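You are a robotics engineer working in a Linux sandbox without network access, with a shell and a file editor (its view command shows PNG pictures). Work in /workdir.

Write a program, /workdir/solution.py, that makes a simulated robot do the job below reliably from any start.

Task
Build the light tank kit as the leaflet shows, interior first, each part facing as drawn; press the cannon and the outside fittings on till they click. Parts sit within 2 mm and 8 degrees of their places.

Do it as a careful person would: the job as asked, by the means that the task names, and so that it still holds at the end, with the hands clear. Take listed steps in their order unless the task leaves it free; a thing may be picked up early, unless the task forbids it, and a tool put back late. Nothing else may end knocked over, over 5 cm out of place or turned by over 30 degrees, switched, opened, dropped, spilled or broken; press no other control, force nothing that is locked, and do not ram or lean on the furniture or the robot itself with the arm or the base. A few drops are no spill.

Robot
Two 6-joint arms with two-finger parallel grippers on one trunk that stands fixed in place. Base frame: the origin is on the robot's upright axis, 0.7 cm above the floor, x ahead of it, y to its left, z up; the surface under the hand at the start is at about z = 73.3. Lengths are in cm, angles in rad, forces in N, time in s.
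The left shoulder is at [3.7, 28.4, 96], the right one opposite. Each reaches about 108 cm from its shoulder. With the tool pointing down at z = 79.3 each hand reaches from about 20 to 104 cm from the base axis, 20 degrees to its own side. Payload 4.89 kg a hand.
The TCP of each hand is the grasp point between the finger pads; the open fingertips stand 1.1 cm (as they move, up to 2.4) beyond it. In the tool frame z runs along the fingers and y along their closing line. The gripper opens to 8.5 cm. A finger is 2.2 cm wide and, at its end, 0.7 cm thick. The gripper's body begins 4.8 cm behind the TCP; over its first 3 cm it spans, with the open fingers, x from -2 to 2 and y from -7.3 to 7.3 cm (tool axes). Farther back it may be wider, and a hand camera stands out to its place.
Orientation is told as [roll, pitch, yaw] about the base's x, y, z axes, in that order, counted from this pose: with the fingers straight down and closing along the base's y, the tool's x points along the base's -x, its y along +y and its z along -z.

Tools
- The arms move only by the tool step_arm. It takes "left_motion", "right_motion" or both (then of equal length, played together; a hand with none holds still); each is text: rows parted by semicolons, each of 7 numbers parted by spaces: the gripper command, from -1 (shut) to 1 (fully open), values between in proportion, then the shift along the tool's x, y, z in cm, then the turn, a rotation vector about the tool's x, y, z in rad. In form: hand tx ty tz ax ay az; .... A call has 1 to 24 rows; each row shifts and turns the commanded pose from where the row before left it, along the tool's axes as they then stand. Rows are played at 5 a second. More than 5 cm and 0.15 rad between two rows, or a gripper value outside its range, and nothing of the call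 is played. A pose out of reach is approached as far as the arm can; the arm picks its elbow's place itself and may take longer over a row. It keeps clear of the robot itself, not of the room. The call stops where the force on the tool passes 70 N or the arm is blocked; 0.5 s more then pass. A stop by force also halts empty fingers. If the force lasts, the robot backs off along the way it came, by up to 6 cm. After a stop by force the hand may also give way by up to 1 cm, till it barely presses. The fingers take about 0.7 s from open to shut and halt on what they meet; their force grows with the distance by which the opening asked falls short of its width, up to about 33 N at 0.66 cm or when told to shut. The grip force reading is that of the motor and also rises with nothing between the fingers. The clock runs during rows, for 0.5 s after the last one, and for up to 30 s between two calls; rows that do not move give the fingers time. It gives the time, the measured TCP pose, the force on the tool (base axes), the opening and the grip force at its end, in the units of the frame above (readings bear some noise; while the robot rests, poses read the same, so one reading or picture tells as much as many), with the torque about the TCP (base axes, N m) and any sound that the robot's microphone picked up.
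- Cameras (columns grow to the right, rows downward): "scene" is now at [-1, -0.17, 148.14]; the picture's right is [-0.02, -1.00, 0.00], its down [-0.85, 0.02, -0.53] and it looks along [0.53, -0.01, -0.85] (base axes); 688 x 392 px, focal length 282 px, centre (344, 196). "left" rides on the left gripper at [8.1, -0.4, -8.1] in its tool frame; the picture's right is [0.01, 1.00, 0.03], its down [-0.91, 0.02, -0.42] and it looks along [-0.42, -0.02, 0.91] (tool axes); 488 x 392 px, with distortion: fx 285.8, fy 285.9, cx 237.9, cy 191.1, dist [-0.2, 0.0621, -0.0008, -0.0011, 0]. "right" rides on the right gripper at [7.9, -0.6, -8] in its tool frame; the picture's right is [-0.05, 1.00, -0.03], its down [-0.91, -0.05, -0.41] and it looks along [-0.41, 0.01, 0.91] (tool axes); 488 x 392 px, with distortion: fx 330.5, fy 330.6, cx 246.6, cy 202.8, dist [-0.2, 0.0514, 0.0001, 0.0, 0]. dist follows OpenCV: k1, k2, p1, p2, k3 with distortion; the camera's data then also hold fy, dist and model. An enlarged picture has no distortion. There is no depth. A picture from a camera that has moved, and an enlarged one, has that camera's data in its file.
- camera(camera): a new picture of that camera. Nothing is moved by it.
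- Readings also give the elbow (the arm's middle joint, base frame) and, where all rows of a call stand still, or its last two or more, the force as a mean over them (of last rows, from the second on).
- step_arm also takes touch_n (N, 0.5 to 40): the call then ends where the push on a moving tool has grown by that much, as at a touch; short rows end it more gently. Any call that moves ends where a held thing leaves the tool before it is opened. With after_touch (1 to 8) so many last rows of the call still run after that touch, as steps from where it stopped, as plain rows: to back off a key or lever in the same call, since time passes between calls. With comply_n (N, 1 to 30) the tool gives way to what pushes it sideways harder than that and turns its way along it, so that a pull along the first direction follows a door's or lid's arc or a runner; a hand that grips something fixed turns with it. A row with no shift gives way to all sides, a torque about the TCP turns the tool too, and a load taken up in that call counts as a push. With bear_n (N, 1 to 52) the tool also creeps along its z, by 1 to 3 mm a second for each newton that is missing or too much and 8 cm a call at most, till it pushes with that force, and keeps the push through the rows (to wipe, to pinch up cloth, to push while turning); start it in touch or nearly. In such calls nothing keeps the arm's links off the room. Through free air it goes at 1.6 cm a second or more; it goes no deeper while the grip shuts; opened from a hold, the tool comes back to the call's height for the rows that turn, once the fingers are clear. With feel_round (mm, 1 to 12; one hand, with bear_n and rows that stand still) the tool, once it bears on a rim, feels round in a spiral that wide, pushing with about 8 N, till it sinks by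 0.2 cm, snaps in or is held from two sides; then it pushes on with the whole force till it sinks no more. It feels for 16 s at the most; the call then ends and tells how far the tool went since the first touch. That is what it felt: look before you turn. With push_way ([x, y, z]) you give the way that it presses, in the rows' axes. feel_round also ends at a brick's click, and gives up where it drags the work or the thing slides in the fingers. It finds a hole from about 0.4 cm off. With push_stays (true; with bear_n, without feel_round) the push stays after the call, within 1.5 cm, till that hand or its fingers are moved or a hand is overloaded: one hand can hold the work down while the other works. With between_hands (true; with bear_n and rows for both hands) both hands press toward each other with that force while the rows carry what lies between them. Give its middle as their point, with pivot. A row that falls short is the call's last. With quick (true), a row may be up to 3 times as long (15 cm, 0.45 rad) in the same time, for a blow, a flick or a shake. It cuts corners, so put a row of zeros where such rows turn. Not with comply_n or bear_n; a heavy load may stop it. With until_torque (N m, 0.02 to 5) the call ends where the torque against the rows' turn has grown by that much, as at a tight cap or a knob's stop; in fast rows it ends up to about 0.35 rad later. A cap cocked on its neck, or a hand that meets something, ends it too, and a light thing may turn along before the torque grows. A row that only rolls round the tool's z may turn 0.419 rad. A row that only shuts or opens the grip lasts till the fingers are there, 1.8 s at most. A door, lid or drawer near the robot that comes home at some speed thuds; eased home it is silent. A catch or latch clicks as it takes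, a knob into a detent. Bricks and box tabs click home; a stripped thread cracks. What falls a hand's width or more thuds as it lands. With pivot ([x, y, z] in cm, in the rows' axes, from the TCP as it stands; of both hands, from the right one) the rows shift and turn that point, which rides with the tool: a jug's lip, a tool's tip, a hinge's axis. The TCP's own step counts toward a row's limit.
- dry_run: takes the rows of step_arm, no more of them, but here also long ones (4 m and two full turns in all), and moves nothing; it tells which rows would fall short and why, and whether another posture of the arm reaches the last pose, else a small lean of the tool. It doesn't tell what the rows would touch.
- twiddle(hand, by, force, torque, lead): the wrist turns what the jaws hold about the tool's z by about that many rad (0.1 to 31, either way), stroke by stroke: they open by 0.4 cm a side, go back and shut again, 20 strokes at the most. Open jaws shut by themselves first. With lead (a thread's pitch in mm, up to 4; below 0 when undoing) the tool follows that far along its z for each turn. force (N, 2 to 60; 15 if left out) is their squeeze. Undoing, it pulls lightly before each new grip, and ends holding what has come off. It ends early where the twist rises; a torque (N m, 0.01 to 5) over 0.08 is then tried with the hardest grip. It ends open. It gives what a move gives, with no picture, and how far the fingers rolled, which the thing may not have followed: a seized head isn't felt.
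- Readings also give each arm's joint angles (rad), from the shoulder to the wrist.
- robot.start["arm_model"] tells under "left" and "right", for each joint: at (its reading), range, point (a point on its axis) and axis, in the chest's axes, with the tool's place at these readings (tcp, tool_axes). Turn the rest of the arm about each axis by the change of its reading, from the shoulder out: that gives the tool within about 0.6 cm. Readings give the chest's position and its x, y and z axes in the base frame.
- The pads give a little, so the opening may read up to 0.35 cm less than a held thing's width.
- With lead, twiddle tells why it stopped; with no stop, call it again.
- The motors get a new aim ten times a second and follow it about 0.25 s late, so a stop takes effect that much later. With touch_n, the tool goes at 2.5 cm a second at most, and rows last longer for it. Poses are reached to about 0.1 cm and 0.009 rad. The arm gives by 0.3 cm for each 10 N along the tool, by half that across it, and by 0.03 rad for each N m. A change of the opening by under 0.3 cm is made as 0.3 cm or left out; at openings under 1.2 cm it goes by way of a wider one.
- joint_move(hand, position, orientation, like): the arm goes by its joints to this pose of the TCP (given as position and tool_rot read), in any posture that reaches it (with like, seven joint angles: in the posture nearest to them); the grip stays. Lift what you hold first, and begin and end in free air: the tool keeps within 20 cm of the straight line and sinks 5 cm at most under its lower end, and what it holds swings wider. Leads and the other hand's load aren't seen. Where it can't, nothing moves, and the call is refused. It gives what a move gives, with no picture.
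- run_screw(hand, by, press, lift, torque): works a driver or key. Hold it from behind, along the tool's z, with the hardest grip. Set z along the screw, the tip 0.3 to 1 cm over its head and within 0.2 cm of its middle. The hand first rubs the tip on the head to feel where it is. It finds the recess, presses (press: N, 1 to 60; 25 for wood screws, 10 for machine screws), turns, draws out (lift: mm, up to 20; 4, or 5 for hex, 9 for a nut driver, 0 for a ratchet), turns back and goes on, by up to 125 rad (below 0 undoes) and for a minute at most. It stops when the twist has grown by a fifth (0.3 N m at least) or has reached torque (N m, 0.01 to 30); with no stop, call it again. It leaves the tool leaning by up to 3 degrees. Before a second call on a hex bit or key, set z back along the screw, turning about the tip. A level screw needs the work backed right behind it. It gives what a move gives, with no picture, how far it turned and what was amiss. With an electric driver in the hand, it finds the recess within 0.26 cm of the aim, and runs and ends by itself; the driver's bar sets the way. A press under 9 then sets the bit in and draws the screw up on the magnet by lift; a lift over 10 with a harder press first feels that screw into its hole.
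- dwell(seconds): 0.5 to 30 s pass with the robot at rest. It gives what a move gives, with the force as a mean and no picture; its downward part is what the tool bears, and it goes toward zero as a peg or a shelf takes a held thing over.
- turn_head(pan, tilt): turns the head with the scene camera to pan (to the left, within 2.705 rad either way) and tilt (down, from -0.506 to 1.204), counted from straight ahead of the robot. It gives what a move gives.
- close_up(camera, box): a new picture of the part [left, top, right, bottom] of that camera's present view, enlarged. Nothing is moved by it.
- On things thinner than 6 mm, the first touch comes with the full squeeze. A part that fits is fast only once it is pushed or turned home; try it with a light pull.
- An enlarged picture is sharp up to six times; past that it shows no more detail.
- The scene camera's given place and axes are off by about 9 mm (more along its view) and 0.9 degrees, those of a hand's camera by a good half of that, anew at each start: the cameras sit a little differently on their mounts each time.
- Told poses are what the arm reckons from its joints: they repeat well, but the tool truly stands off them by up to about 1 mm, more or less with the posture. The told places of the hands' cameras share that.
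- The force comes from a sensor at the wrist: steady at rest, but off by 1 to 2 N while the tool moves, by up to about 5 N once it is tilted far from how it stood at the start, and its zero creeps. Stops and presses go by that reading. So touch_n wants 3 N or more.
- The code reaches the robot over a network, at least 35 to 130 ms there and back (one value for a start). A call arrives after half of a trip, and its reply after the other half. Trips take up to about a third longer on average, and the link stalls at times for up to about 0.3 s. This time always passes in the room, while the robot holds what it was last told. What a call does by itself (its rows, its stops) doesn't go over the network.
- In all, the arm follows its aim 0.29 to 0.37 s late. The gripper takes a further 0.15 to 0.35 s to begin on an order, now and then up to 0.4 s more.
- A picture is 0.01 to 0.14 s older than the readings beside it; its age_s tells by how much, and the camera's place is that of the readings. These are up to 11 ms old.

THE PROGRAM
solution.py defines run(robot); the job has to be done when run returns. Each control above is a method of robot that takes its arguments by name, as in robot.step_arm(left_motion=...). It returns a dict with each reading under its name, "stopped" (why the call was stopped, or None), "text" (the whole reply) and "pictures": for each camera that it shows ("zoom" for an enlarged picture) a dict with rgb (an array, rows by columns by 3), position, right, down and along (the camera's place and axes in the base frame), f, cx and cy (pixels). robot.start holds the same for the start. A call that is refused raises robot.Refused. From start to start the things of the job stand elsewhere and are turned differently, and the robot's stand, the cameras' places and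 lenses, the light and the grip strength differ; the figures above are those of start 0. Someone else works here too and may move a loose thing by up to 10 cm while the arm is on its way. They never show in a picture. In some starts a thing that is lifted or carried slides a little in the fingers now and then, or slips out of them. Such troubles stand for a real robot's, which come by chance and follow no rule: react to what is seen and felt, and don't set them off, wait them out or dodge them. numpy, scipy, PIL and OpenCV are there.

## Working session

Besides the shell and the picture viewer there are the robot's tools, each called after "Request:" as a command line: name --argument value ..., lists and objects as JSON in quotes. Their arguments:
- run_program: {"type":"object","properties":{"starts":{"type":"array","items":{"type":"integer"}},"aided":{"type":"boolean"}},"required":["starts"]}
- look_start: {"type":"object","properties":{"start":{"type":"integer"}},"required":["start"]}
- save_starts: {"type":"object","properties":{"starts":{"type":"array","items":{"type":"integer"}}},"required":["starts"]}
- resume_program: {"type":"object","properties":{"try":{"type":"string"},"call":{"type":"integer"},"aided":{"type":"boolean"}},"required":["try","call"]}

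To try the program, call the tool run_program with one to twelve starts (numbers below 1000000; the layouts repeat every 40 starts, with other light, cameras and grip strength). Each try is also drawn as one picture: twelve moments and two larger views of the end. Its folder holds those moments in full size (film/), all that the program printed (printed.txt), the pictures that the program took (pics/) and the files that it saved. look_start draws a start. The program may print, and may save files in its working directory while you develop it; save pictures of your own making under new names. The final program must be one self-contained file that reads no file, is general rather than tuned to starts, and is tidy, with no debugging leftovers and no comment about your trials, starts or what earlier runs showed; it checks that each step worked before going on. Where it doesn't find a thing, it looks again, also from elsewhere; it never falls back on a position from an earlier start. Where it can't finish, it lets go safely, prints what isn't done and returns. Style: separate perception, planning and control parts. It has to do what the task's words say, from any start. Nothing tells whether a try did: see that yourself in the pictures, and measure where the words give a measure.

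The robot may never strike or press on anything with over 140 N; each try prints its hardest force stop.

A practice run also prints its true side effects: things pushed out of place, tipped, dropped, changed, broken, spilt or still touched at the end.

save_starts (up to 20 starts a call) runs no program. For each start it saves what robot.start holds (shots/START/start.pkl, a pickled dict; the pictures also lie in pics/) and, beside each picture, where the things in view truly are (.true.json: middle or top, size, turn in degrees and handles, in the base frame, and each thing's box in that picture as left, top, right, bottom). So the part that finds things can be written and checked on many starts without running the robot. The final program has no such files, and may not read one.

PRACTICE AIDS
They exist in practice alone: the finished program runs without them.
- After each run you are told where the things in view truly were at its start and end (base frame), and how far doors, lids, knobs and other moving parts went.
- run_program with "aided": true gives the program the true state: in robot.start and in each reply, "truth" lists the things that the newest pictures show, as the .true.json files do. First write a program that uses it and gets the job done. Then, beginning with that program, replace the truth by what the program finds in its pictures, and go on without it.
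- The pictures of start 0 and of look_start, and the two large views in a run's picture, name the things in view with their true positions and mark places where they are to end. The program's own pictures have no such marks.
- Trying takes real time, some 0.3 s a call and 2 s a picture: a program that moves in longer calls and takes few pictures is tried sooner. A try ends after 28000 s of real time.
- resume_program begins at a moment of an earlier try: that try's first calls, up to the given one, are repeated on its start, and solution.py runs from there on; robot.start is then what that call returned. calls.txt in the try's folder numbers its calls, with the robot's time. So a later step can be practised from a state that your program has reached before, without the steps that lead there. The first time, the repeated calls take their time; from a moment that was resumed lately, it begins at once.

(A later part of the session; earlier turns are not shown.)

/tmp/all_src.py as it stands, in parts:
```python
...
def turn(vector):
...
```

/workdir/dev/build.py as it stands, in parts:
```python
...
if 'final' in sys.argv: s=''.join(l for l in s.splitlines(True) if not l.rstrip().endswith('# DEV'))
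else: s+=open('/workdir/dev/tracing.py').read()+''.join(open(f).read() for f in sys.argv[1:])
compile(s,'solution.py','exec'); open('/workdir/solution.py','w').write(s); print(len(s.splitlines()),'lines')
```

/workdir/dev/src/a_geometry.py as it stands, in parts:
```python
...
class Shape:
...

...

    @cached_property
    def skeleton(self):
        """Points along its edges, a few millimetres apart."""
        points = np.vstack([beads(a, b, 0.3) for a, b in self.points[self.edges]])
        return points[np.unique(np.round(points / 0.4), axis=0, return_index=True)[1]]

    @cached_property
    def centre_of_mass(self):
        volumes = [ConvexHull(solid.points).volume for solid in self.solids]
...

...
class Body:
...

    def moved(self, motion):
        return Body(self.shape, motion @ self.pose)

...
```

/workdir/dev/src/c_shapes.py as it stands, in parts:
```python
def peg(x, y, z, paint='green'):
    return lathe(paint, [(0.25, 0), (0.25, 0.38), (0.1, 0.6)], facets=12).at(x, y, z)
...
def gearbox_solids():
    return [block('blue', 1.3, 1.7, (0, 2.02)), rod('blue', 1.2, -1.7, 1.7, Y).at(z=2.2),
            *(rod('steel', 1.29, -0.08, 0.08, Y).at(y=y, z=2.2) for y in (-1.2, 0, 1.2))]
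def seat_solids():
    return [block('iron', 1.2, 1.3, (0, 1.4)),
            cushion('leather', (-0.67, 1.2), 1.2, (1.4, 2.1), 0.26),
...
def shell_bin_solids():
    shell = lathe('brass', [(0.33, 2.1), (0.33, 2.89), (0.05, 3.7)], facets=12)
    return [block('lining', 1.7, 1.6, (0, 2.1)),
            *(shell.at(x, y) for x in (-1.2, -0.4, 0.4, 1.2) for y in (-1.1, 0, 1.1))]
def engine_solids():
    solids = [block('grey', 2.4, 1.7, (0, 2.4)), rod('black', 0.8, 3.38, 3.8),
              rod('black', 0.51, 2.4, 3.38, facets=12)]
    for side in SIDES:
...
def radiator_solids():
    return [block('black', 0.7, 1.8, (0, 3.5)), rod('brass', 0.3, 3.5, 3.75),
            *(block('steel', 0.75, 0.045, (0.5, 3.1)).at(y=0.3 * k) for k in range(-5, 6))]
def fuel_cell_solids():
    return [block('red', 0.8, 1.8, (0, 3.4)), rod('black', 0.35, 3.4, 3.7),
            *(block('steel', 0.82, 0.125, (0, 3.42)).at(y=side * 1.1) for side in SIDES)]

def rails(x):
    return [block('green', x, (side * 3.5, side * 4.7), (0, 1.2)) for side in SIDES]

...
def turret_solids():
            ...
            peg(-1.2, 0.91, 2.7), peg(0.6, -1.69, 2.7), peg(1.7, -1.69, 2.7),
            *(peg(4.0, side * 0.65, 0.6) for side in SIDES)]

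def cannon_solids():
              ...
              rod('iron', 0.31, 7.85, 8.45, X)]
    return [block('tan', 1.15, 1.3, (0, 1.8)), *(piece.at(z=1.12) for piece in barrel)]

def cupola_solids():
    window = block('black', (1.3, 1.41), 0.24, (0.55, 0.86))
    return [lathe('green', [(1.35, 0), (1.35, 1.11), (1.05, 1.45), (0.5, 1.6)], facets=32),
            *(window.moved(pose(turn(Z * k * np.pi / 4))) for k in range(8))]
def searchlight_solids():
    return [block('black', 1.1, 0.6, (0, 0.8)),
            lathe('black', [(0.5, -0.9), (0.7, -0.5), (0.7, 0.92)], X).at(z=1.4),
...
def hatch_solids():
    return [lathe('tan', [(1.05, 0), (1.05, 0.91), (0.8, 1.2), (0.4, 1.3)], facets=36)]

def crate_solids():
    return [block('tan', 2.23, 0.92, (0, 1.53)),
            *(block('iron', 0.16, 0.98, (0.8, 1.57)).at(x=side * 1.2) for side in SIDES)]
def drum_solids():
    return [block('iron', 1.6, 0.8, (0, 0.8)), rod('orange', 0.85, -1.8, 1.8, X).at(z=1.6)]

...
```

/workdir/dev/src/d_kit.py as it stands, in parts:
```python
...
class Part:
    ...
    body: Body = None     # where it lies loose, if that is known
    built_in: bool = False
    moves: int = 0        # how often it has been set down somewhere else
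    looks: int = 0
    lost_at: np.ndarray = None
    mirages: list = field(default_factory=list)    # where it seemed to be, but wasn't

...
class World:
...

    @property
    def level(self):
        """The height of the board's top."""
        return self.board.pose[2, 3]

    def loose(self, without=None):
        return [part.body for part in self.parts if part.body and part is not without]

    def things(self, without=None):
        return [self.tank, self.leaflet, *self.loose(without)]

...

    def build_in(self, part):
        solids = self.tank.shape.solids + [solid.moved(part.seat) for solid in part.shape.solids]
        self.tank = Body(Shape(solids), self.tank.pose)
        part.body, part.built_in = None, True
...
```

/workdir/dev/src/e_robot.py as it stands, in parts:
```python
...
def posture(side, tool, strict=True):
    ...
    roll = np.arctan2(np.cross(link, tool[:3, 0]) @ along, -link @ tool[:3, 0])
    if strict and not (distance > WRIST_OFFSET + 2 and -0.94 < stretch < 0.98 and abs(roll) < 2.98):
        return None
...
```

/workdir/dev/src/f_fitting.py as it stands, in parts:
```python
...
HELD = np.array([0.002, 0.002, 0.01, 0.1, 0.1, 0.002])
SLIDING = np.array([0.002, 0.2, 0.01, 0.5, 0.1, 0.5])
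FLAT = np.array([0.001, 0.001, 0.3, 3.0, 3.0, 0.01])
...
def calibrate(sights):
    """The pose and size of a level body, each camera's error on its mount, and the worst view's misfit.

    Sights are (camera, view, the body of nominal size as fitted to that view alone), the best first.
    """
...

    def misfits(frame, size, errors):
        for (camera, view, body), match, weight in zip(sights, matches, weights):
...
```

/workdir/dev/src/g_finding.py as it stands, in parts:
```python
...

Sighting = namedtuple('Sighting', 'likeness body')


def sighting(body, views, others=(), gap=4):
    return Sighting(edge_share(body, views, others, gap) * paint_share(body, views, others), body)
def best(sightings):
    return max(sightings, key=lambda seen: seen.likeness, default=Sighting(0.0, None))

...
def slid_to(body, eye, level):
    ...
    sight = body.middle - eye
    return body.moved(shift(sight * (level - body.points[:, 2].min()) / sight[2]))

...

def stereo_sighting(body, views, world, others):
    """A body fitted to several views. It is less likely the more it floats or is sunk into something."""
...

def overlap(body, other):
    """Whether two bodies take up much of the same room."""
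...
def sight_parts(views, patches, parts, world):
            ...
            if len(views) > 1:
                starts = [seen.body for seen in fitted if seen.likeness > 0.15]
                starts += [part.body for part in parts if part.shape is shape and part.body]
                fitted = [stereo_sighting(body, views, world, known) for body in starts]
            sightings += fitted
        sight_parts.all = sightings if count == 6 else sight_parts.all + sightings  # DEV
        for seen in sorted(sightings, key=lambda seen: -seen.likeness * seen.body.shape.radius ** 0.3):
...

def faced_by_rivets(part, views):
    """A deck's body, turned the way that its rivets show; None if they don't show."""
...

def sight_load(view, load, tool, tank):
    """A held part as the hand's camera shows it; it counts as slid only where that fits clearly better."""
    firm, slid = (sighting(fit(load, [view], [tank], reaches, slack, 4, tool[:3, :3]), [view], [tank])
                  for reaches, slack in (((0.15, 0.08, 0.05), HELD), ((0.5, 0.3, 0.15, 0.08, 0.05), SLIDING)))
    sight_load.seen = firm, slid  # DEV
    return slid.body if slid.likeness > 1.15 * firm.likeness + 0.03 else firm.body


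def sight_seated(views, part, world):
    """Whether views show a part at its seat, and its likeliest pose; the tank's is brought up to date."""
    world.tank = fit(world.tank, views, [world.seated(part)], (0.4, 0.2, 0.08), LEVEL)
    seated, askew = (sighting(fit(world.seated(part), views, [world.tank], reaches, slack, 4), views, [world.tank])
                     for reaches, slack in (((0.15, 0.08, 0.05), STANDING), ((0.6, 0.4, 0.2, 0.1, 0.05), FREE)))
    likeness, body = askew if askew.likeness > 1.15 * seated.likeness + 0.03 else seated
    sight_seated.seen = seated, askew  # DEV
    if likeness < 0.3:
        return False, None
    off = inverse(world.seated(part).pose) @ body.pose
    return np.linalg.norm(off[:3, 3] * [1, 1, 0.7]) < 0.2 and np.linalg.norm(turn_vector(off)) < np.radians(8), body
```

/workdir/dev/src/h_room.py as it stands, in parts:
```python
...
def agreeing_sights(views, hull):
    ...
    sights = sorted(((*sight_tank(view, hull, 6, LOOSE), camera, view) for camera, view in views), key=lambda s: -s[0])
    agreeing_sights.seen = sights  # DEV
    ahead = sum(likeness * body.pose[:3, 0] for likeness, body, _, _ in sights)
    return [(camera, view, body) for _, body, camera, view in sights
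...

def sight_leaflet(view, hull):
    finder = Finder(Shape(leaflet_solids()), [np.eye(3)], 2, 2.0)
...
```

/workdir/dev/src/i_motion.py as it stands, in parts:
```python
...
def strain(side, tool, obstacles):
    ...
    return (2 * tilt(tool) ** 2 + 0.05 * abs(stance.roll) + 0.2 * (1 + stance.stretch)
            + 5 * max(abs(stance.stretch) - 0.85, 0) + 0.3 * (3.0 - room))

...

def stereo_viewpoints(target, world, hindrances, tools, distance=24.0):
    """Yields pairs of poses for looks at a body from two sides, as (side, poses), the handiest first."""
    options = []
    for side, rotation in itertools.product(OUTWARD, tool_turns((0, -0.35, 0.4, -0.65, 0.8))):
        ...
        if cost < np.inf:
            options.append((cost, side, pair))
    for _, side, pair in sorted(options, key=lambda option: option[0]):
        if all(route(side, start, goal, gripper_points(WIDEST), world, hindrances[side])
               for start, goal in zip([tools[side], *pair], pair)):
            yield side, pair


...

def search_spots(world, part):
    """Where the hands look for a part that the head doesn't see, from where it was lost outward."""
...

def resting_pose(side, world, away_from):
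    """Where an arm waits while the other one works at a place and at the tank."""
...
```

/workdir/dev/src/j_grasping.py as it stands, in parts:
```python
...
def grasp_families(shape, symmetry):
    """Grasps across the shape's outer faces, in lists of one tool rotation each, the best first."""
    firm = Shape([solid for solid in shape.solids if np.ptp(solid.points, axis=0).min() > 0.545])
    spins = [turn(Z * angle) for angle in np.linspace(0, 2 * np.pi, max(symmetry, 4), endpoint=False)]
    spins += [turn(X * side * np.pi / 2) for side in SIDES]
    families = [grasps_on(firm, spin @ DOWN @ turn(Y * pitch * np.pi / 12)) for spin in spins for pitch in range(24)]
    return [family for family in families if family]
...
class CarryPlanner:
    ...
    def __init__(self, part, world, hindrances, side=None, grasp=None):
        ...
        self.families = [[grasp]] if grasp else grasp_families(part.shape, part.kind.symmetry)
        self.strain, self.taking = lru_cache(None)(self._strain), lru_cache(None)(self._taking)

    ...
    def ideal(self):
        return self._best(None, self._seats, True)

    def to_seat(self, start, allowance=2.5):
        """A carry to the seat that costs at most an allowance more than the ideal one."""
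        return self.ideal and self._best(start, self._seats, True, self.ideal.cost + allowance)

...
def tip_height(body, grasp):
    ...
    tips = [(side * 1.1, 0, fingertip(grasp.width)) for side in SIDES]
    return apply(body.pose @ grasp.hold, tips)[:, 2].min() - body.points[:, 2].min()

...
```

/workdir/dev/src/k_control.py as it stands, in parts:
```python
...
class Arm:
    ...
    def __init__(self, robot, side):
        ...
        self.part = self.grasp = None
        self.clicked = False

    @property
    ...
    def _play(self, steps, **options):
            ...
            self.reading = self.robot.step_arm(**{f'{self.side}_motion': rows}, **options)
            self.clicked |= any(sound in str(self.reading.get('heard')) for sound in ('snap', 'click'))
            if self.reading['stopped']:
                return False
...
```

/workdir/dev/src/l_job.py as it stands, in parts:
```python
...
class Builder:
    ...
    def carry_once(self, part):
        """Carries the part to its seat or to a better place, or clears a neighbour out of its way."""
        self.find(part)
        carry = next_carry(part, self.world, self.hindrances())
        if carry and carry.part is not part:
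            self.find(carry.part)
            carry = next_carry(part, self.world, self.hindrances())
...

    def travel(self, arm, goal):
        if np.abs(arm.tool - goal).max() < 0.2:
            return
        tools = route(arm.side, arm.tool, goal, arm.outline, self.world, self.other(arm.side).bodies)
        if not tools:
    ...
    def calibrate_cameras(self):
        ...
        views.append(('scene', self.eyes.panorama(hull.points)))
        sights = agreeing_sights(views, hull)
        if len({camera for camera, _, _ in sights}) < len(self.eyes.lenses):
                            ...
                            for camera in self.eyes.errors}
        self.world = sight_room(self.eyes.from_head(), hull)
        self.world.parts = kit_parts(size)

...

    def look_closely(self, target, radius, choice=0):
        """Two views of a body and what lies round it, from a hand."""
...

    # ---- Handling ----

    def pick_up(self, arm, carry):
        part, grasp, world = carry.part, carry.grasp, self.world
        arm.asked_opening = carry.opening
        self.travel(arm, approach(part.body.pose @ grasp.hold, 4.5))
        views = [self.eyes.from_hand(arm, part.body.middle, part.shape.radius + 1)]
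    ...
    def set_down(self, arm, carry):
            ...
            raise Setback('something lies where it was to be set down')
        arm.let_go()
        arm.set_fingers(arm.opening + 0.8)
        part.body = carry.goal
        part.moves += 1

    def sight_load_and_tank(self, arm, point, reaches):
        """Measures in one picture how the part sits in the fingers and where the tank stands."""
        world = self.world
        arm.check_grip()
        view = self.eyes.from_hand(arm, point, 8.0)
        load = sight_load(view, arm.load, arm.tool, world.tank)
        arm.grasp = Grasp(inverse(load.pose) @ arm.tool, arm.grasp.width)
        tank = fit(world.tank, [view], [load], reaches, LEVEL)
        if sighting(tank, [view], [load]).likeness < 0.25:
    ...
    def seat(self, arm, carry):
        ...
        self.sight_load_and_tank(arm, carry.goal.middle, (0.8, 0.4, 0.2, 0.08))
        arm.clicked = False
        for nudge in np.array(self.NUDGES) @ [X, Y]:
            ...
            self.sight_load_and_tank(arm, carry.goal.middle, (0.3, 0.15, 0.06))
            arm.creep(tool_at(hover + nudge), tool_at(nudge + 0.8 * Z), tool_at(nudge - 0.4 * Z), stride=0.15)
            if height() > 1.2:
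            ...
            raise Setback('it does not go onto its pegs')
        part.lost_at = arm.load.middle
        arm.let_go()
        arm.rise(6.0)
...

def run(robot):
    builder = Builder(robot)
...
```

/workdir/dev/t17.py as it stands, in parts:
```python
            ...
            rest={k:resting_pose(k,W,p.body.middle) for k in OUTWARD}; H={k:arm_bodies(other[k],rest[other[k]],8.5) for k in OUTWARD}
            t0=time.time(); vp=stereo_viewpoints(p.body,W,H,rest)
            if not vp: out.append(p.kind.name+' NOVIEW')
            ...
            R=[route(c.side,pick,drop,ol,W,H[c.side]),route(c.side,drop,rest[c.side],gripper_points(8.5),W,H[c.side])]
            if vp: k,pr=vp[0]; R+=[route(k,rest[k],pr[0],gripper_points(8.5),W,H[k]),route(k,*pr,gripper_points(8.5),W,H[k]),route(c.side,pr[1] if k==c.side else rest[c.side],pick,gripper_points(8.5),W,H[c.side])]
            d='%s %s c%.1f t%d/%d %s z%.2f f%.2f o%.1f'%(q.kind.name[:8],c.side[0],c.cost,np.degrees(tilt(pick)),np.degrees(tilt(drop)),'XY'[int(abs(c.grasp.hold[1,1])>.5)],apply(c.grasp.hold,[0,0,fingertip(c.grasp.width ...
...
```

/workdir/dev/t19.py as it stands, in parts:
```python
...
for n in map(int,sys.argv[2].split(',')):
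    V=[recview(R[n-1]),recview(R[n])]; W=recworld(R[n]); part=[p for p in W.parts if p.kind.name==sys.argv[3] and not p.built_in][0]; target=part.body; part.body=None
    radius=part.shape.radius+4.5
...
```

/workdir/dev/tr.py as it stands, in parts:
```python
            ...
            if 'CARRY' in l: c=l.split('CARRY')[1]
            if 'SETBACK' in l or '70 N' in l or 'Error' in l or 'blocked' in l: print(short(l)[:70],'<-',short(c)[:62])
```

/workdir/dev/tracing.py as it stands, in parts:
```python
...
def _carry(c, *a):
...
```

View /workdir/dev/v/a.png

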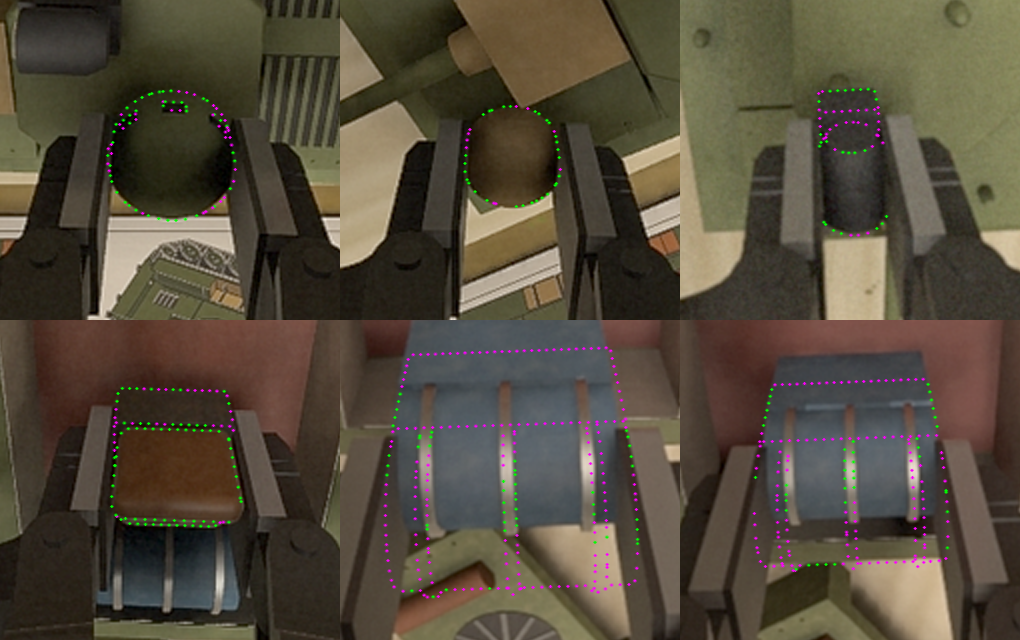

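```bash
cd /workdir/dev; cat > e_.py <<'E'
from ed import *
# shapes
sub('b','def peg(','''def holes(x, y):
    """The holes in a part's foot that take the pegs: one in the middle, or two on either side of it."""
    return [rod('track', 0.3, -0.005, 0, facets=12).at(*place) for place in {(x, y), (-x, -y)}]


def peg(''')
sub('c',"rod('blue', 1.2, -1.7, 1.7, Y).at(z=2.2),","rod('blue', 1.2, -1.7, 1.7, Y).at(z=2.2), *holes(0, 1.0),")
sub('c',"block('iron', 1.2, 1.3, (0, 1.4)),","block('iron', 1.2, 1.3, (0, 1.4)), *holes(0, 0.7),")
sub('c',"block('lining', 1.7, 1.6, (0, 2.1)),","block('lining', 1.7, 1.6, (0, 2.1)), *holes(0, 0.9),")
sub('c',"rod('black', 0.51, 2.4, 3.38, facets=12)]","rod('black', 0.51, 2.4, 3.38, facets=12), *holes(0, 1.15)]")
sub('c',"rod('brass', 0.3, 3.5, 3.75),","rod('brass', 0.3, 3.5, 3.75), *holes(0, 1.2),")
sub('c',"rod('black', 0.35, 3.4, 3.7),","rod('black', 0.35, 3.4, 3.7), *holes(0, 0.8),")
sub('c',"0.125, (0, 3.42))","0.125, (0.01, 3.42))")
sub('c',"(side * 3.5, side * 4.7), (0, 1.2)) for side in SIDES]","(side * 3.5, side * 4.7), (0, 1.2)) for side in SIDES] + holes(0, 4.1)")
sub('c',"*(peg(4.0, side * 0.65, 0.6) for side in SIDES)]","*(peg(4.0, side * 0.65, 0.6) for side in SIDES), *holes(1.3, 0)]")
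sub('c',"*(piece.at(z=1.12) for piece in barrel)]","*(piece.at(z=1.12) for piece in barrel), *holes(0, 0.65)]")
sub('c',"(0.5, 1.6)], facets=32),","(0.5, 1.6)], facets=32), *holes(0, 0),")
sub('c',"block('black', 1.1, 0.6, (0, 0.8)),","block('black', 1.1, 0.6, (0, 0.8)), *holes(0.55, 0),")
sub('c',"(0.4, 1.3)], facets=36)]","(0.4, 1.3)], facets=36), *holes(0, 0)]")
sub('c',"block('tan', 2.23, 0.92, (0, 1.53)),","block('tan', 2.23, 0.92, (0, 1.53)), *holes(1.3, 0),")
sub('c',"rod('orange', 0.85, -1.8, 1.8, X).at(z=1.6)]","rod('orange', 0.85, -1.8, 1.8, X).at(z=1.6), *holes(0.9, 0)]")
sub('d',"[solid.moved(part.seat) for solid in part.shape.solids]","[solid.moved(part.seat) for solid in part.shape.solids\n                                           if solid.points[:, 2].max() > 0.01]")
sub('a','''    @cached_property
    def skeleton(self):
        """Points along''','''    @cached_property
    def firm(self):
        """The shape without its thin trimmings."""
        return Shape([solid for solid in self.solids if np.ptp(solid.points, axis=0).min() > 0.545])

    @cached_property
    def skeleton(self):
        """Points along''')
sub('j',"    firm = Shape([solid for solid in shape.solids if np.ptp(solid.points, axis=0).min() > 0.545])\n","")
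sub('j',"    families = [grasps_on(firm, spin @ DOWN @ turn(Y * pitch * np.pi / 12)) for spin in spins for pitch in range(24)]","    families = [grasps_on(shape.firm, spin @ DOWN @ turn(Y * pitch * np.pi / 12))\n                for spin in spins for pitch in range(24)]")
sub('e','-0.94 < stretch','-0.9 < stretch')
sub('i','5 * max(abs(stance.stretch) - 0.85, 0)','5 * max(stance.stretch - 0.85, -0.8 - stance.stretch, 0)')
sub('d','''    looks: int = 0
    lost_at: np.ndarray = None
''','''    lost_at: np.ndarray = None                     # where it left the fingers, till it is seen again
    looks: list = field(default_factory=list)      # from where it has been looked at
''')
open('src/d_kit.py','a').write('''def any_turns(symmetry, count=70):
    """Rotations that bring directions from all round a shape upright."""
    heights, angles = np.linspace(1, -1, count), np.arange(count) * np.pi * (3 - np.sqrt(5)) % (2 * np.pi)
    return [turn(turn_between(turn(Z * angle) @ [np.sqrt(1 - height ** 2), 0, height], Z))
            for height, angle in zip(heights, angles) if angle < 2 * np.pi / min(symmetry, 4) or height == -1]


''')
# calibration
sub('f',"each camera's error on its mount, and the worst view's misfit.\n\n    Sights are (camera, view, the body of nominal size as fitted to that view alone), the best first.","and each camera's error on its mount.\n\n    Sights are (camera, view, the body as fitted to that view alone), the best first.")
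between('f','    def misfits(',None,'''    def misfit(values):
        frame, size, errors = unpack(values)
        terms = [(values[5:].reshape(-1, 2, 3) / [[1.2], [70]]).ravel()]
        for (camera, view, body), match, weight in zip(sights, matches, weights):
            view.frame = view.told @ errors[camera]
            pixels = view.project(apply(frame, size * apply(inverse(body.pose), match.points)))
            offsets = weight * ((pixels - match.pixels) * match.normals).sum(1)
            terms.append(offsets / (1 + offsets @ offsets / 0.1 ** 2) ** 0.25)
        return np.concatenate(terms)

    first = np.r_[sights[0][2].pose[:3, 3], heading(sights[0][2].pose[:3, 0]), 1, np.zeros(6 * len(cameras))]
    return unpack(least_squares(misfit, first, ftol=1e-4).x)


''')
sub('h','def sight_leaflet(','''def measure_hull(views, hull):
    """The hull, its size and the cameras' errors from (camera, view) pairs; None unless nearly all agree."""
    sights, size = agreeing_sights(views, hull), 1.0
    for reaches in ((0.8, 0.5, 0.3, 0.15, 0.08, 0.05), (0.3, 0.15, 0.08, 0.05), (0.1, 0.05)):
        if {sight[0] for sight in sights} != {camera for camera, _ in views}:
            return None
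        frame, factor, errors = calibrate(sights)
        hull, size = Body(hull.shape.scaled(factor), frame), size * factor
        for camera, view in views:
            view.frame = view.told @ errors[camera]
        sights = [(camera, view, fit(hull, [view], (), reaches, LOOSE)) for camera, view in views]
        sights = [(camera, view, body) for camera, view, body in sights if edge_share(body, [view]) > 0.5]
    measure_hull.seen = [(c[0], round(edge_share(hull, [v]), 2)) for c, v in views], len(sights)  # DEV
    return (hull, size, errors) if len(sights) >= len(views) - 2 else None


def sight_leaflet(''')
between('l','        sights = agreeing_sights(views, hull)','        self.world = sight_room(self.eyes.from_head(), hull)\n        self.world.parts','''        measures = measure_hull(views, hull)
        if not measures:
            raise Setback('its views do not agree')
        hull, size, self.eyes.errors = measures
        self.eyes.greens = {camera: green_of(hull, [view for name, view in views if name == camera])
                            for camera in self.eyes.errors}
''')
between('tracing.py',"_wrap(_G, 'agreeing_sights'","_wrap(_G, 'sight_parts'","""_wrap(_G, 'measure_hull', lambda r, *a: r and _say('CAL', r[0].pose[:3, 3], '%.2f size %.4f' % (np.degrees(heading(r[0].pose[:3, 0])), r[1]), ' '.join('%s%.2f' % x for x in measure_hull.seen[0]), measure_hull.seen[1], {k: _d(e, np.eye(4)) for k, e in r[2].items()}))
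""")
sub('h',"    agreeing_sights.seen = sights  # DEV\n","")
# finding
between('g','def stereo_sighting(','def overlap','''def stereo_sighting(body, views, world, others, reaches=(0.5, 0.25, 0.1, 0.05)):
    """A body fitted to several views. It is less likely the more it floats or is sunk into something."""
    likeness, body = part_sighting(fit(body, views, others, reaches), views, others)
    firm = Body(body.shape.firm, body.pose)
    unfooted = np.clip(0, *(gap(each.skeleton, [world.table, *others], 1.0) for each in (body, firm)))
    for level in (world.level, world.table.pose[2, 3]):
        if abs(level - body.bottom) < 0.3 and firm.bottom - body.bottom < 0.1:
            body = slid_to(body, np.mean([view.eye for view in views], axis=0), level)
    return Sighting(likeness / (1 + (unfooted / 0.42) ** 4), body)


def part_sighting(body, views, others):
    """A sighting that favours parts that stand upright, the more so the fewer the views."""
    return Sighting(sighting(body, views, others).likeness * (1 - 0.15 / len(views) ** 2 * (not body.upright)), body)


''')
sub('a','''    def moved(self, motion):
        return Body(''','''    @property
    def bottom(self):
        return self.points[:, 2].min()

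    @property
    def upright(self):
        return self.pose[2, 2] > 0.8

    def moved(self, motion):
        return Body(''')
sub('g','(level - body.points[:, 2].min()) / sight[2]','(level - body.bottom) / sight[2]')
sub('j','.min() - body.points[:, 2].min()','.min() - body.bottom')
sub('g','''                starts = [seen.body for seen in fitted if seen.likeness > 0.15]
                starts += [part.body for part in parts if part.shape is shape and part.body]
                fitted = [stereo_sighting(body, views, world, known) for body in starts]
''','''                starts = [seen.body for seen in fitted if seen.likeness > 0.15]
                starts += [part.body for part in parts if part.shape is shape and part.body]
                fitted = [stereo_sighting(body, views, world, known) for body in starts]
                fitted += [stereo_sighting(body, views, world, known) for body in flips(best(fitted).body)]
''')
sub('g','def overlap(','''def flips(body):
    """The body turned half round each of its axes, in which poses it may look much the same."""
    return [Body(body.shape, body.pose @ turned_about(body.shape.firm.middle, axis * np.pi))
            for axis in np.eye(3) if body]


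def overlap(''')
sub('g','def faced_by_rivets(','''def sight_stray(views, part, spot, extent, world):
    """The best sighting of a part that may lie any way up near a spot, also on or in the tank."""
    step, known = max(PART_STEP, part.shape.radius / 8), [world.board, *world.things(without=part)]
    finder, rough = Finder(part.shape, any_turns(part.kind.symmetry), part.kind.symmetry, step), []
    for view, height in itertools.product(views[-2:], np.arange(1, world.tank.shape.high[2] + 3, 2.5)):
        patch = Patch(view, np.r_[spot[:2], world.level + height], (extent, extent), step)
        room = world.tank.distance(patch.places.reshape(-1, 3), 3.0).reshape(patch.open.shape)
        patch.open = (room > -0.5) & ((room < 3.0) | (height < 2))
        patch.narrow(world.table, known[2:])
        rough += [(*seen, view) for seen in finder.proposals(patch, 10)] if patch.open.any() else []
    fitted = [sighting(fit(body, [view], known, (0.6, 0.4, 0.25, 0.12), TUMBLED), [view], known)
              for _, body, view in rough]
    seen = best(stereo_sighting(seen.body, views, world, known, (0.8, 0.5, 0.25, 0.1, 0.05))
                for seen in sorted(fitted, key=lambda seen: -seen.likeness)[:20])
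    sight_stray.seen = rough, fitted  # DEV
    return best([seen] + [stereo_sighting(body, views, world, known) for body in flips(seen.body)])


def faced_by_rivets(''')
between('g','def sight_load(',None,'''def sight_load(view, load, tool, tank):
    """A held part as the hand's camera shows it: as it was taken, slid down, or swung about the grip."""
    def fitted(motion, reaches, slack):
        body = fit(load.moved(motion), [view], [tank], reaches, slack, 4, tool[:3, :3])
        return Sighting(edge_share(body, [view], [tank], 4), body)

    firm = fitted(np.eye(4), (0.15, 0.08, 0.05), HELD)
    slides = [fitted(shift(-Z * drop), (0.3, 0.15, 0.08, 0.05), SLIDING) for drop in (0.3, 0.7, 1.1, 1.5)]
    slid = best(seen for seen in slides if seen.body.middle[2] < load.middle[2] - 0.17)
    swung = best(fitted(turned_about(apply(tool, 1.5 * Z), tool[:3, 1] * angle), (0.6, 0.3, 0.15, 0.08), SWINGING)
                 for angle in (-0.5, -0.25, -0.1, 0.1, 0.25, 0.5))
    sight_load.seen = [s for s in (firm, slid, swung) if s.body]  # DEV
    straight = slid if slid.likeness > firm.likeness + 0.02 else firm
    return swung.body if swung.likeness > straight.likeness + 0.18 else straight.body


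def sight_seated(view, part, world):
    """A part at or near its seat as one view shows it, or None; the tank's pose is brought up to date."""
    world.tank = fit(world.tank, [view], [world.seated(part)], (0.4, 0.2, 0.08), LEVEL)
    seated, askew = (sighting(fit(world.seated(part), [view], [world.tank], reaches, slack, 4), [view], [world.tank])
                     for reaches, slack in (((0.15, 0.08, 0.05), STANDING), ((0.6, 0.4, 0.2, 0.1, 0.05), FREE)))
    likeness, body = askew if askew.likeness > 1.15 * seated.likeness + 0.03 else seated
    sight_seated.seen = seated, askew  # DEV
    return body if likeness > 0.3 else None


def sits(body, part, world, leeway=0.2):
    """Whether a body is within some leeway and 8 degrees of a part's seat, in any turn that looks the same."""
    offs = [inverse(seated.pose) @ body.pose for seated in world.seatings(part)] if body else []
    return any(np.linalg.norm(off[:3, 3] * [1, 1, 0.7]) < leeway and np.linalg.norm(turn_vector(off)) < np.radians(8)
               for off in offs)


''')
sub('f','SLIDING = np.array([0.002, 0.2, 0.01, 0.5, 0.1, 0.5])','SLIDING = np.array([0.002, 0.002, 0.01, 0.01, 0.1, 0.5])\nSWINGING = np.array([0.002, 0.2, 0.01, 0.5, 0.1, 0.5])\nTUMBLED = np.array([0.3, 0.3, 0.3, 2.0, 2.0, 2.0])')
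sub('d','''    def build_in(self''','''    def seatings(self, part):
        """A part at its seat, in each of the turns in which it looks the same."""
        spins = np.arange(part.kind.symmetry) * 2 * np.pi / part.kind.symmetry
        return [Body(part.shape, self.tank.pose @ part.seat @ pose(turn(Z * spin))) for spin in spins]

    def build_in(self''')
between('j','    @cached_property\n    def _seats','    @cached_property\n    def ideal','')
sub('j',"        self.strain, self.taking =","        self.seats = world.seatings(part)\n        self.strain, self.taking =")
sub('j',"None, self._seats","None, self.seats"); sub('j',"start, self._seats","start, self.seats")
sub('i','''def stereo_viewpoints(target, world, hindrances, tools, distance=24.0):
    """Yields pairs of poses for looks at a body from two sides, as (side, poses), the handiest first."""
''','''def stereo_viewpoints(target, world, hindrances, tools, looks, distance=24.0):
    """An arm and two poses for looks at a body from two sides, unlike some earlier looks; or None."""
''')
sub('i','''            options.append((cost, side, pair))
''','''            eye = np.mean([apply(tool, CAMERA_PLACE) for tool in pair], axis=0)
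            options.append((cost + sum(3 * np.exp(-np.square((eye - look) / 12).sum()) for look in looks), side, pair))
''')
sub('i','''            yield side, pair
''','''            return side, pair
    return None
''')
between('i','def search_spots','def resting_pose','''def search_spots(world):
    """Where the hands look for a part that the head doesn't see, from the tank outward."""
    spots = [spot for spot in work_area(world, 15.0) if not world.leaflet.is_near(spot + 5 * Z, -3)]
    return sorted(spots, key=lambda spot: np.linalg.norm(spot - world.tank.middle))


''')
between('l','    def look_closely(','    # ---- Handling','''    def look_closely(self, target, radius, looks):
        """Two views of a body and what lies round it, from a hand; the place is added to the looks."""
        tools = {side: arm.tool for side, arm in self.arms.items()}
        viewpoints = stereo_viewpoints(target, self.world, self.hindrances(), tools, looks)
        if not viewpoints:
            return []
        arm, views = self.take_turn(viewpoints[0]), []
        for tool in viewpoints[1]:
            self.travel(arm, tool, WIDEST)
            views.append(self.eyes.from_hand(arm, target.middle, radius))
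        looks.append((views[0].eye + views[1].eye) / 2)
        return views

    def inspect(self, part, target, radius, likely=True):
        """Looks for a part round a body, and measures its neighbours; tells whether it is there.

        A part that isn't plainly upright is looked at from another side too. Where it is likely
        to be, it is sought in any pose.
        """
        world, views = self.world, []
        self.choose_rests(target.middle)
        parts = [part] + [other for other in world.parts if other is not part and not other.built_in
                          and (not other.body or np.linalg.norm(other.body.middle - target.middle) < radius)]
        for _ in range(2):
            views += self.look_closely(target, radius, part.looks)
            patches = [Patch(view, target.middle, (radius, radius), PART_STEP) for view in views]
            sightings = sight_parts(views, patches, parts, world)
            seen = sightings.get(part, NOTHING)
            if seen.likeness > 0.45 and seen.body.upright or seen.likeness < 0.3 and not likely:
                break
        if views and seen.likeness < 0.45 and (likely or seen.body or world.tank.is_near(target.middle, 6)):
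            sightings[part] = best([seen, sight_stray(views, part, target.middle, radius, world)])
        part.body = None
        self.note({other: seen for other, seen in sightings.items() if seen.likeness > 0.3})
        if part.body and part.kind.rivets and part.body.upright:
            part.body = faced_by_rivets(part, views)
        return part.body is not None

    def find(self, part):
        """Measures where a part lies; if it isn't where it was, it is searched for."""
        def is_round(spot, likely):
            spot = np.r_[spot[:2], self.world.level]
            return self.inspect(part, Body(part.shape, shift(spot)), 11.0, likely) and is_there()

        def is_there():
            supposed = part.body
            if not self.inspect(part, supposed, part.shape.radius + 4.5):
                part.mirages.append(supposed.middle)
            return part.body is not None

        lost_at, part.lost_at = part.lost_at, None
        if part.body and is_there() or lost_at is not None and is_round(lost_at, True):
            return
        for _ in range(2):
            self.take_stock()
            if part.body and is_there():
                return
        if not any(is_round(spot, False) for spot in search_spots(self.world)):
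            raise Setback('it is nowhere to be seen')

''')
sub('g',"def sighting(","NOTHING = Sighting(0.0, None)\n\n\ndef sighting(")
sub('g',"'likeness body')\n\n\nNOTHING","'likeness body')\nNOTHING")
sub('g',"default=Sighting(0.0, None))","default=NOTHING)")
sub('l','''        self.find(part)
        carry =''','''        self.find(part)
        if sits(part.body, part, self.world) and (part.clicked or not part.kind.clicks):
            return self.world.build_in(part)
        carry =''')
sub('d','''    built_in: bool = False
''','''    built_in: bool = False
    clicked: bool = False
''')
sub('k',"        self.clicked = False\n","")
sub('k',"            self.clicked |= any(sound in str(self.reading.get('heard')) for sound in ('snap', 'click'))\n","            if self.part and any(sound in str(self.reading.get('heard')) for sound in ('snap', 'click')):\n                self.part.clicked = True\n")
s=open('src/l_job.py').read().replace('arm.clicked','part.clicked'); open('src/l_job.py','w').write(s)
between('l','        part.lost_at = arm.load.middle\n','def run(robot)','''        arm.let_go()
        arm.rise(6.0)
        seen = sight_seated(self.eyes.from_hand(arm, carry.goal.middle, 7.0), part, world)
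        if sits(seen, part, world, 0.35 if part.clicked else 0.2):
            world.build_in(part)
        else:
            part.body = seen or world.seated(part)


''')
sub('l','''        arm.grasp = Grasp(inverse(load.pose) @ arm.tool, arm.grasp.width)
''','''        swing = np.linalg.norm(turn_vector(inverse(arm.load.pose) @ load.pose))
        arm.grasp = Grasp(inverse(load.pose) @ arm.tool, arm.grasp.width)
        if swing > 0.1:
            raise Setback('it has turned in the fingers')
''')
sub('l','tool_at(nudge - 0.4 * Z), stride=0.15)','tool_at(nudge - 0.8 * Z), stride=0.15)')
between('l','    def travel(','        tools = route(','''    def travel(self, arm, goal, opening=None):
        if opening and abs(opening - arm.asked_opening) > 0.01:
            arm.asked_opening = opening
        elif np.abs(apply(arm.tool, arm.outline) - apply(goal, arm.outline)).max() < 0.2:
            return
''')
sub('l','''        arm.asked_opening = carry.opening
        self.travel(arm, approach(part.body.pose @ grasp.hold, 4.5))''','''        self.travel(arm, approach(part.body.pose @ grasp.hold, 4.5), carry.opening)''')
between('tracing.py',"_wrap(_G, 'sight_seated'","_wrap(_G, 'trimmed'","""_wrap(_G, 'sight_seated', lambda r, v, p, w: _say('  seated' + ' NOT' * (not sits(r, p, w)), ' | '.join('%.2f %s' % (s.likeness, _d(s.body.pose, w.seated(p).pose)) + '*' * (s.body is r) for s in sight_seated.seen)))
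_wrap(_G, 'sight_stray', lambda s, v, p, *a: _say(' STRAY %s %.2f' % (p.kind.name, s.likeness), s.body and (s.body.middle.round(1), s.body.pose[:3, 2])))
_wrap(Arm, 'follow', lambda r, a, tools, **k: r and np.abs(a.tool - tools[-1])[:3, 3].max() > .35 and _say('  SHORT', a.side, tools[-1][:3, 3], _d(a.tool, tools[-1]), np.array(posture(a.side, tools[-1], False)[:3]), a.reading['text'][:200].replace('\\n', ' ')))
""")
between('tracing.py',"_wrap(_G, 'trimmed'",'def _sighting','')
sub('tr.py',"or 'blocked' in l:","or 'blocked' in l or 'SHORT' in l or 'NOT' in l or 'STRAY' in l:")
sub('t17.py',"stereo_viewpoints(p.body,W,H,rest)","stereo_viewpoints(p.body,W,H,rest,[])"); sub('t17.py',"k,pr=vp[0]","k,pr=vp")
sub('t19.py',"target=part.body; part.body=None","target=part.body")
E
python e_.py; python t19.py 013_start2 74,77 'fuel cell' | cut -c1-100 | uniq; cat > t22.py <<'E'
from lib import *
import time
for r in sys.argv[1:]:
    R=rec(r); P=[]
    for n,p in R.items():
        if 'calibrate_cameras' in p['where']:
            if p['cam']=='scene': break
            P.append(p)
    t=time.time(); hull=Body(Shape(hull_solids()),P[0]['state']['h']); M=measure_hull([(p['cam'],recview(p)) for p in P],hull); h=truth(int(r.split('start')[1])%40)['tank lower hull']
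    print(r,len(P),M and '%.4f %.4f z %.2f'%(M[1],SCALES[int(r.split('start')[1])%40],M[0].pose[2,3]-h['centre'][2]+2.5*M[1]),' '.join('%s%.2f'%x for x in measure_hull.seen[0]),measure_hull.seen[1],'%ds'%(time.time()-t))
E
./par.sh t22.py 013_start8 013_start2 013_start4 013_start3
cat > t23.py <<'E'
from lib import *
for r in sys.argv[1:]:
    R=rec(r); out=[]
    for n,p in R.items():
        if 'sight_load_and_tank' not in p['where']: continue
        v=recview(p); W=recworld(p); tool,op,k,(hold,w)=p['state']['arms'][p['cam']]; b=Body(W.parts[k].shape,tool@inverse(hold))
        c=sight_load(v,b,tool,W.tank); S=sight_load.seen
        if c is not S[0].body or S[0].likeness<.4: print(r,n,W.parts[k].kind.name,' | '.join('%.2f %s %d'%(s.likeness,(tool[:3,:3].T@(s.body.middle-b.middle)).round(2),np.degrees(np.linalg.norm(turn_vector(inverse(b.pose)@s.body.pose))))+'*'*(s.body is c) for s in S))
        if n>165: break
E
./par.sh t23.py 013_start3 012_start0 013_start4 013_start7 011_start15 013_start6
```

```text
was [ 86.98  -40.218  75.79 ] [ 0.684 -0.729  0.003] [([86.7, -39.9, 75.7], -54.0, 90)]
  0.55 [ 86.618 -39.955  75.799] [-0.687  0.727  0.   ] 0.73
  0.55 [ 86.619 -39.956  75.8  ] [-0.687  0.727 -0.001] 0.73
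  0.54 [ 86.825 -40.177  75.813] [ 0.686 -0.728  0.008] 0.72
  0.23 [ 86.886 -40.429  76.825] [ 0.331  0.212 -0.92 ] 0.38
was [57.918  1.027 77.667] [0. 0. 1.] [([58.0, 1.3, 77.4], -134.0, 180)]
  0.44 [57.868  1.167 77.678] [ 0.004 -0.005  1.   ] 0.35
  0.42 [57.873  1.31  77.682] [ 0.028  0.043 -0.999] 0.55
  0.31 [57.955  1.15  77.723] [ 0.712 -0.699 -0.063] 0.44
Traceback (most recent call last):
  File "/workdir/dev/t22.py", line 9, in <module>
    t=time.time(); hull=Body(Shape(hull_solids()),P[0]['state']['h']); M=measure_hull([(p['cam'],recview(p)) for p in P],hull); h=truth(int(r.split('start')[1])%40)['tank lower hull']
                                                                         ^^^^^^^^^^^^
NameError: name 'measure_hull' is not defined
Traceback (most recent call last):
  File "/workdir/dev/t22.py", line 9, in <module>
    t=time.time(); hull=Body(Shape(hull_solids()),P[0]['state']['h']); M=measure_hull([(p['cam'],recview(p)) for p in P],hull); h=truth(int(r.split('start')[1])%40)['tank lower hull']
                                                                         ^^^^^^^^^^^^
NameError: name 'measure_hull' is not defined
013_start3 29 gearbox 0.13 [-0.03 -0.03 -0.  ] 0* | 0.14 [ 0.23 -0.03 -0.46] 22
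013_start3 30 gearbox 0.18 [0.07 0.03 0.  ] 0* | 0.19 [ 0.32  0.06 -0.44] 23
013_start4 41 seat 0.21 [-0.03 -0.01 -0.  ] 0* | 0.22 [ 0.05 -0.04 -0.09] 1
013_start4 42 seat 0.11 [-0.   -0.01  0.  ] 0* | 0.12 [-0.04 -0.    0.04] 1
013_start4 60 radiator 0.20 [-0.02 -0.02  0.  ] 0* | 0.19 [ 0.4   0.15 -0.41] 1
013_start4 101 cannon 0.38 [ 0.02 -0.05 -0.  ] 0* | 0.42 [ 0.05 -0.05 -0.1 ] 0
013_start4 107 searchlight 0.37 [0.01 0.04 0.  ] 0* | 0.37 [-0.06  0.03  0.09] 1
013_start4 108 searchlight 0.21 [-0.01 -0.   -0.  ] 0* | 0.19 [ 0.76  0.11 -0.78] 4
013_start4 113 cupola 0.17 [0.   0.01 0.  ] 0* | 0.17 [-0.1   0.01  0.21] 7
013_start4 114 cupola 0.15 [-0.01 -0.03  0.  ] 0* | 0.16 [-0.05 -0.03  0.04] 2
013_start4 119 hatch 0.13 [0.01 0.03 0.  ] 0* | 0.15 [-0.15  0.02  0.24] 4
013_start4 120 hatch 0.10 [-0.04 -0.03  0.  ] 0* | 0.11 [-0.11 -0.05  0.13] 4
013_start4 132 crate 0.34 [-0.  0.  0.] 0* | 0.32 [-0.09 -0.02  0.1 ] 1
013_start4 140 drum 0.19 [ 0.11  0.14 -0.  ] 0 | 0.27 [ 0.16  0.14 -0.07] 5*
013_start4 141 drum 0.35 [-0.02 -0.03 -0.  ] 0* | 0.35 [-0.01 -0.03 -0.01] 0
013_start4 149 drum 0.23 [0.06 0.12 0.  ] 0 | 0.38 [-0.11  0.    0.31] 13*
013_start4 150 drum 0.21 [0.   0.01 0.  ] 0* | 0.23 [ 0.04  0.03 -0.03] 0
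011_start15 35 gearbox 0.39 [0.02 0.06 0.  ] 0* | 0.39 [-0.03  0.06  0.05] 1
011_start15 40 seat 0.16 [ 0.22 -0.01  0.  ] 0* | 0.19 [0.09 0.   0.22] 0
011_start15 41 seat 0.07 [ 0.05 -0.02  0.  ] 0* | 0.10 [-0.14 -0.01  0.18] 1
011_start15 42 seat 0.05 [ 0.05 -0.    0.  ] 0* | 0.06 [-0.06  0.01  0.18] 5
011_start15 43 seat 0.07 [-0.02 -0.    0.  ] 0* | 0.11 [-0.22  0.01  0.18] 3
011_start15 49 shell bin 0.35 [-0.   -0.03  0.  ] 0* | 0.37 [-0.05 -0.03  0.06] 0
011_start15 86 engine 0.27 [ 0.14 -0.06  0.  ] 0 | 0.43 [ 0.   -0.03  0.29] 0*
011_start15 87 engine 0.34 [-0.03  0.01  0.  ] 0* | 0.35 [-0.04  0.01  0.02] 0
011_start15 93 radiator 0.19 [ 0.01 -0.02  0.  ] 0* | 0.18 [-0.03 -0.01  0.07] 0
011_start15 99 fuel cell 0.29 [-0. -0.  0.] 0* | 0.31 [-0.15  0.    0.14] 0
012_start0 39 seat 0.33 [-0.02  0.03 -0.  ] 0* | 0.36 [ 0.08  0.03 -0.12] 0
012_start0 40 seat 0.27 [ 0.01  0.03 -0.  ] 0* | 0.29 [ 0.15  0.03 -0.19] 1
012_start0 45 shell bin 0.37 [ 0.07 -0.03  0.  ] 0* | 0.44 [-0.02 -0.03  0.14] 1
012_start0 46 shell bin 0.39 [ 0.   -0.02  0.  ] 0* | 0.43 [-0.12 -0.01  0.17] 0
012_start0 57 radiator 0.45 [0.08 0.01 0.  ] 0 | 0.69 [-0.    0.03  0.43] 0*
012_start0 58 radiator 0.27 [-0.    0.01  0.  ] 0* | 0.28 [-0.04  0.01  0.05] 0
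012_start0 93 turret 0.39 [0.03 0.   0.  ] 0* | 0.41 [0.02 0.   0.02] 0
012_start0 121 searchlight 0.36 [-0.04 -0.    0.  ] 0* | 0.40 [-0.12 -0.    0.11] 0
012_start0 122 searchlight 0.31 [ 0.03 -0.01  0.  ] 0* | 0.26 [ 0.18 -0.04 -0.26] 0
012_start0 127 cupola 0.24 [0.01 0.05 0.  ] 0* | 0.26 [-0.03  0.05  0.03] 3
012_start0 128 cupola 0.17 [ 0.   -0.03  0.  ] 0* | 0.17 [-0.06 -0.03  0.08] 3
012_start0 133 hatch 0.32 [0.04 0.01 0.  ] 0* | 0.31 [-0.02  0.02  0.1 ] 3
012_start0 134 hatch 0.19 [-0.04 -0.01  0.  ] 0* | 0.21 [-0.14  0.    0.18] 7
012_start0 139 crate 0.38 [ 0.01  0.01 -0.  ] 0* | 0.40 [ 0.05  0.01 -0.04] 0
012_start0 145 crate 0.37 [-0.01  0.01 -0.  ] 0* | 0.37 [ 0.03  0.   -0.05] 0
012_start0 146 crate 0.34 [ 0.01  0.   -0.  ] 0* | 0.35 [ 0.03  0.   -0.02] 0
013_start7 43 seat 0.36 [-0.04 -0.06 -0.  ] 0* | 0.37 [ 0.01 -0.06 -0.06] 0
013_start7 44 seat 0.18 [-0.03  0.   -0.  ] 0* | 0.16 [ 0.03  0.01 -0.05] 0
013_start7 62 radiator 0.25 [ 0.01 -0.01 -0.  ] 0* | 0.21 [ 0.48 -0.06 -0.43] 2
013_start7 67 fuel cell 0.36 [ 0. -0.  0.] 0 | 0.69 [-0.04 -0.01  0.43] 0*
013_start7 112 searchlight 0.38 [-0.08 -0.02  0.  ] 0* | 0.41 [-0.16 -0.03  0.06] 1
013_start7 118 cupola 0.24 [-0.04 -0.04  0.  ] 0* | 0.27 [-0.09 -0.03  0.06] 1
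013_start7 119 cupola 0.17 [-0.02  0.01  0.  ] 0* | 0.19 [-0.12  0.03  0.13] 1
013_start7 125 hatch 0.35 [ 0.   -0.01  0.  ] 0* | 0.36 [-0.05 -0.01  0.06] 0
013_start7 130 crate 0.36 [-0.01 -0.03 -0.  ] 0* | 0.37 [ 0.01 -0.03 -0.01] 0
013_start7 131 crate 0.25 [0.02 0.   0.  ] 0* | 0.25 [-0.01  0.    0.03] 1
013_start7 145 drum 0.35 [ 0.03 -0.04 -0.  ] 0* | 0.36 [ 0.05 -0.04 -0.01] 1
013_start7 146 drum 0.25 [-0.02 -0.03  0.  ] 0* | 0.28 [-0.05 -0.02 -0.01] 5
013_start7 154 drum 0.36 [-0.02 -0.12 -0.  ] 0* | 0.34 [-0.15 -0.07  0.18] 0
013_start7 155 drum 0.37 [0.05 0.01 0.  ] 0* | 0.38 [0.04 0.02 0.01] 0
013_start6 41 seat 0.27 [ 0.   -0.06 -0.  ] 0* | 0.27 [ 0.04 -0.06 -0.04] 1
013_start6 42 seat 0.20 [0.03 0.01 0.  ] 0* | 0.19 [-0.03 -0.01  0.05] 0
013_start6 60 radiator 0.24 [-0.04  0.02  0.  ] 0* | 0.25 [-0.09  0.04  0.08] 0
013_start6 165 searchlight 0.36 [-0.    0.01  0.  ] 0* | 0.38 [-0.27  0.04  0.33] 0
013_start6 170 cupola 0.33 [-0.05 -0.08  0.  ] 0* | 0.39 [-0.19 -0.06  0.23] 5Traceback (most recent call last):
  File "/workdir/dev/e_.py", line 3, in <module>
    sub('b','def peg(','''def holes(x, y):
    ~~~^^^^^^^^^^^^^^^^^^^^^^^^^^^^^^^^^^^
        """The holes in a part's foot that take the pegs: one in the middle, or two on either side of it."""
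        ^^^^^^^^^^^^^^^^^^^^^^^^^^^^^^^^^^^^^^^^^^^^^^^^^^^^^^^^^^^^^^^^^^^^^^^^^^^^^^^^^^^^^^^^^^^^^^^^^^^^
    ...<2 lines>...
    
    
    def peg(''')
    ^^^^^^^^^^^^
  File "/workdir/dev/ed.py", line 4, in sub
    s=open(f).read(); assert s.count(a)==1,(f,a,s.count(a)); open(f,'w').write(s.replace(a,b))
                             ^^^^^^^^^^^^^
AssertionError: ('/workdir/dev/src/b_solids.py', 'def peg(', 0)
```

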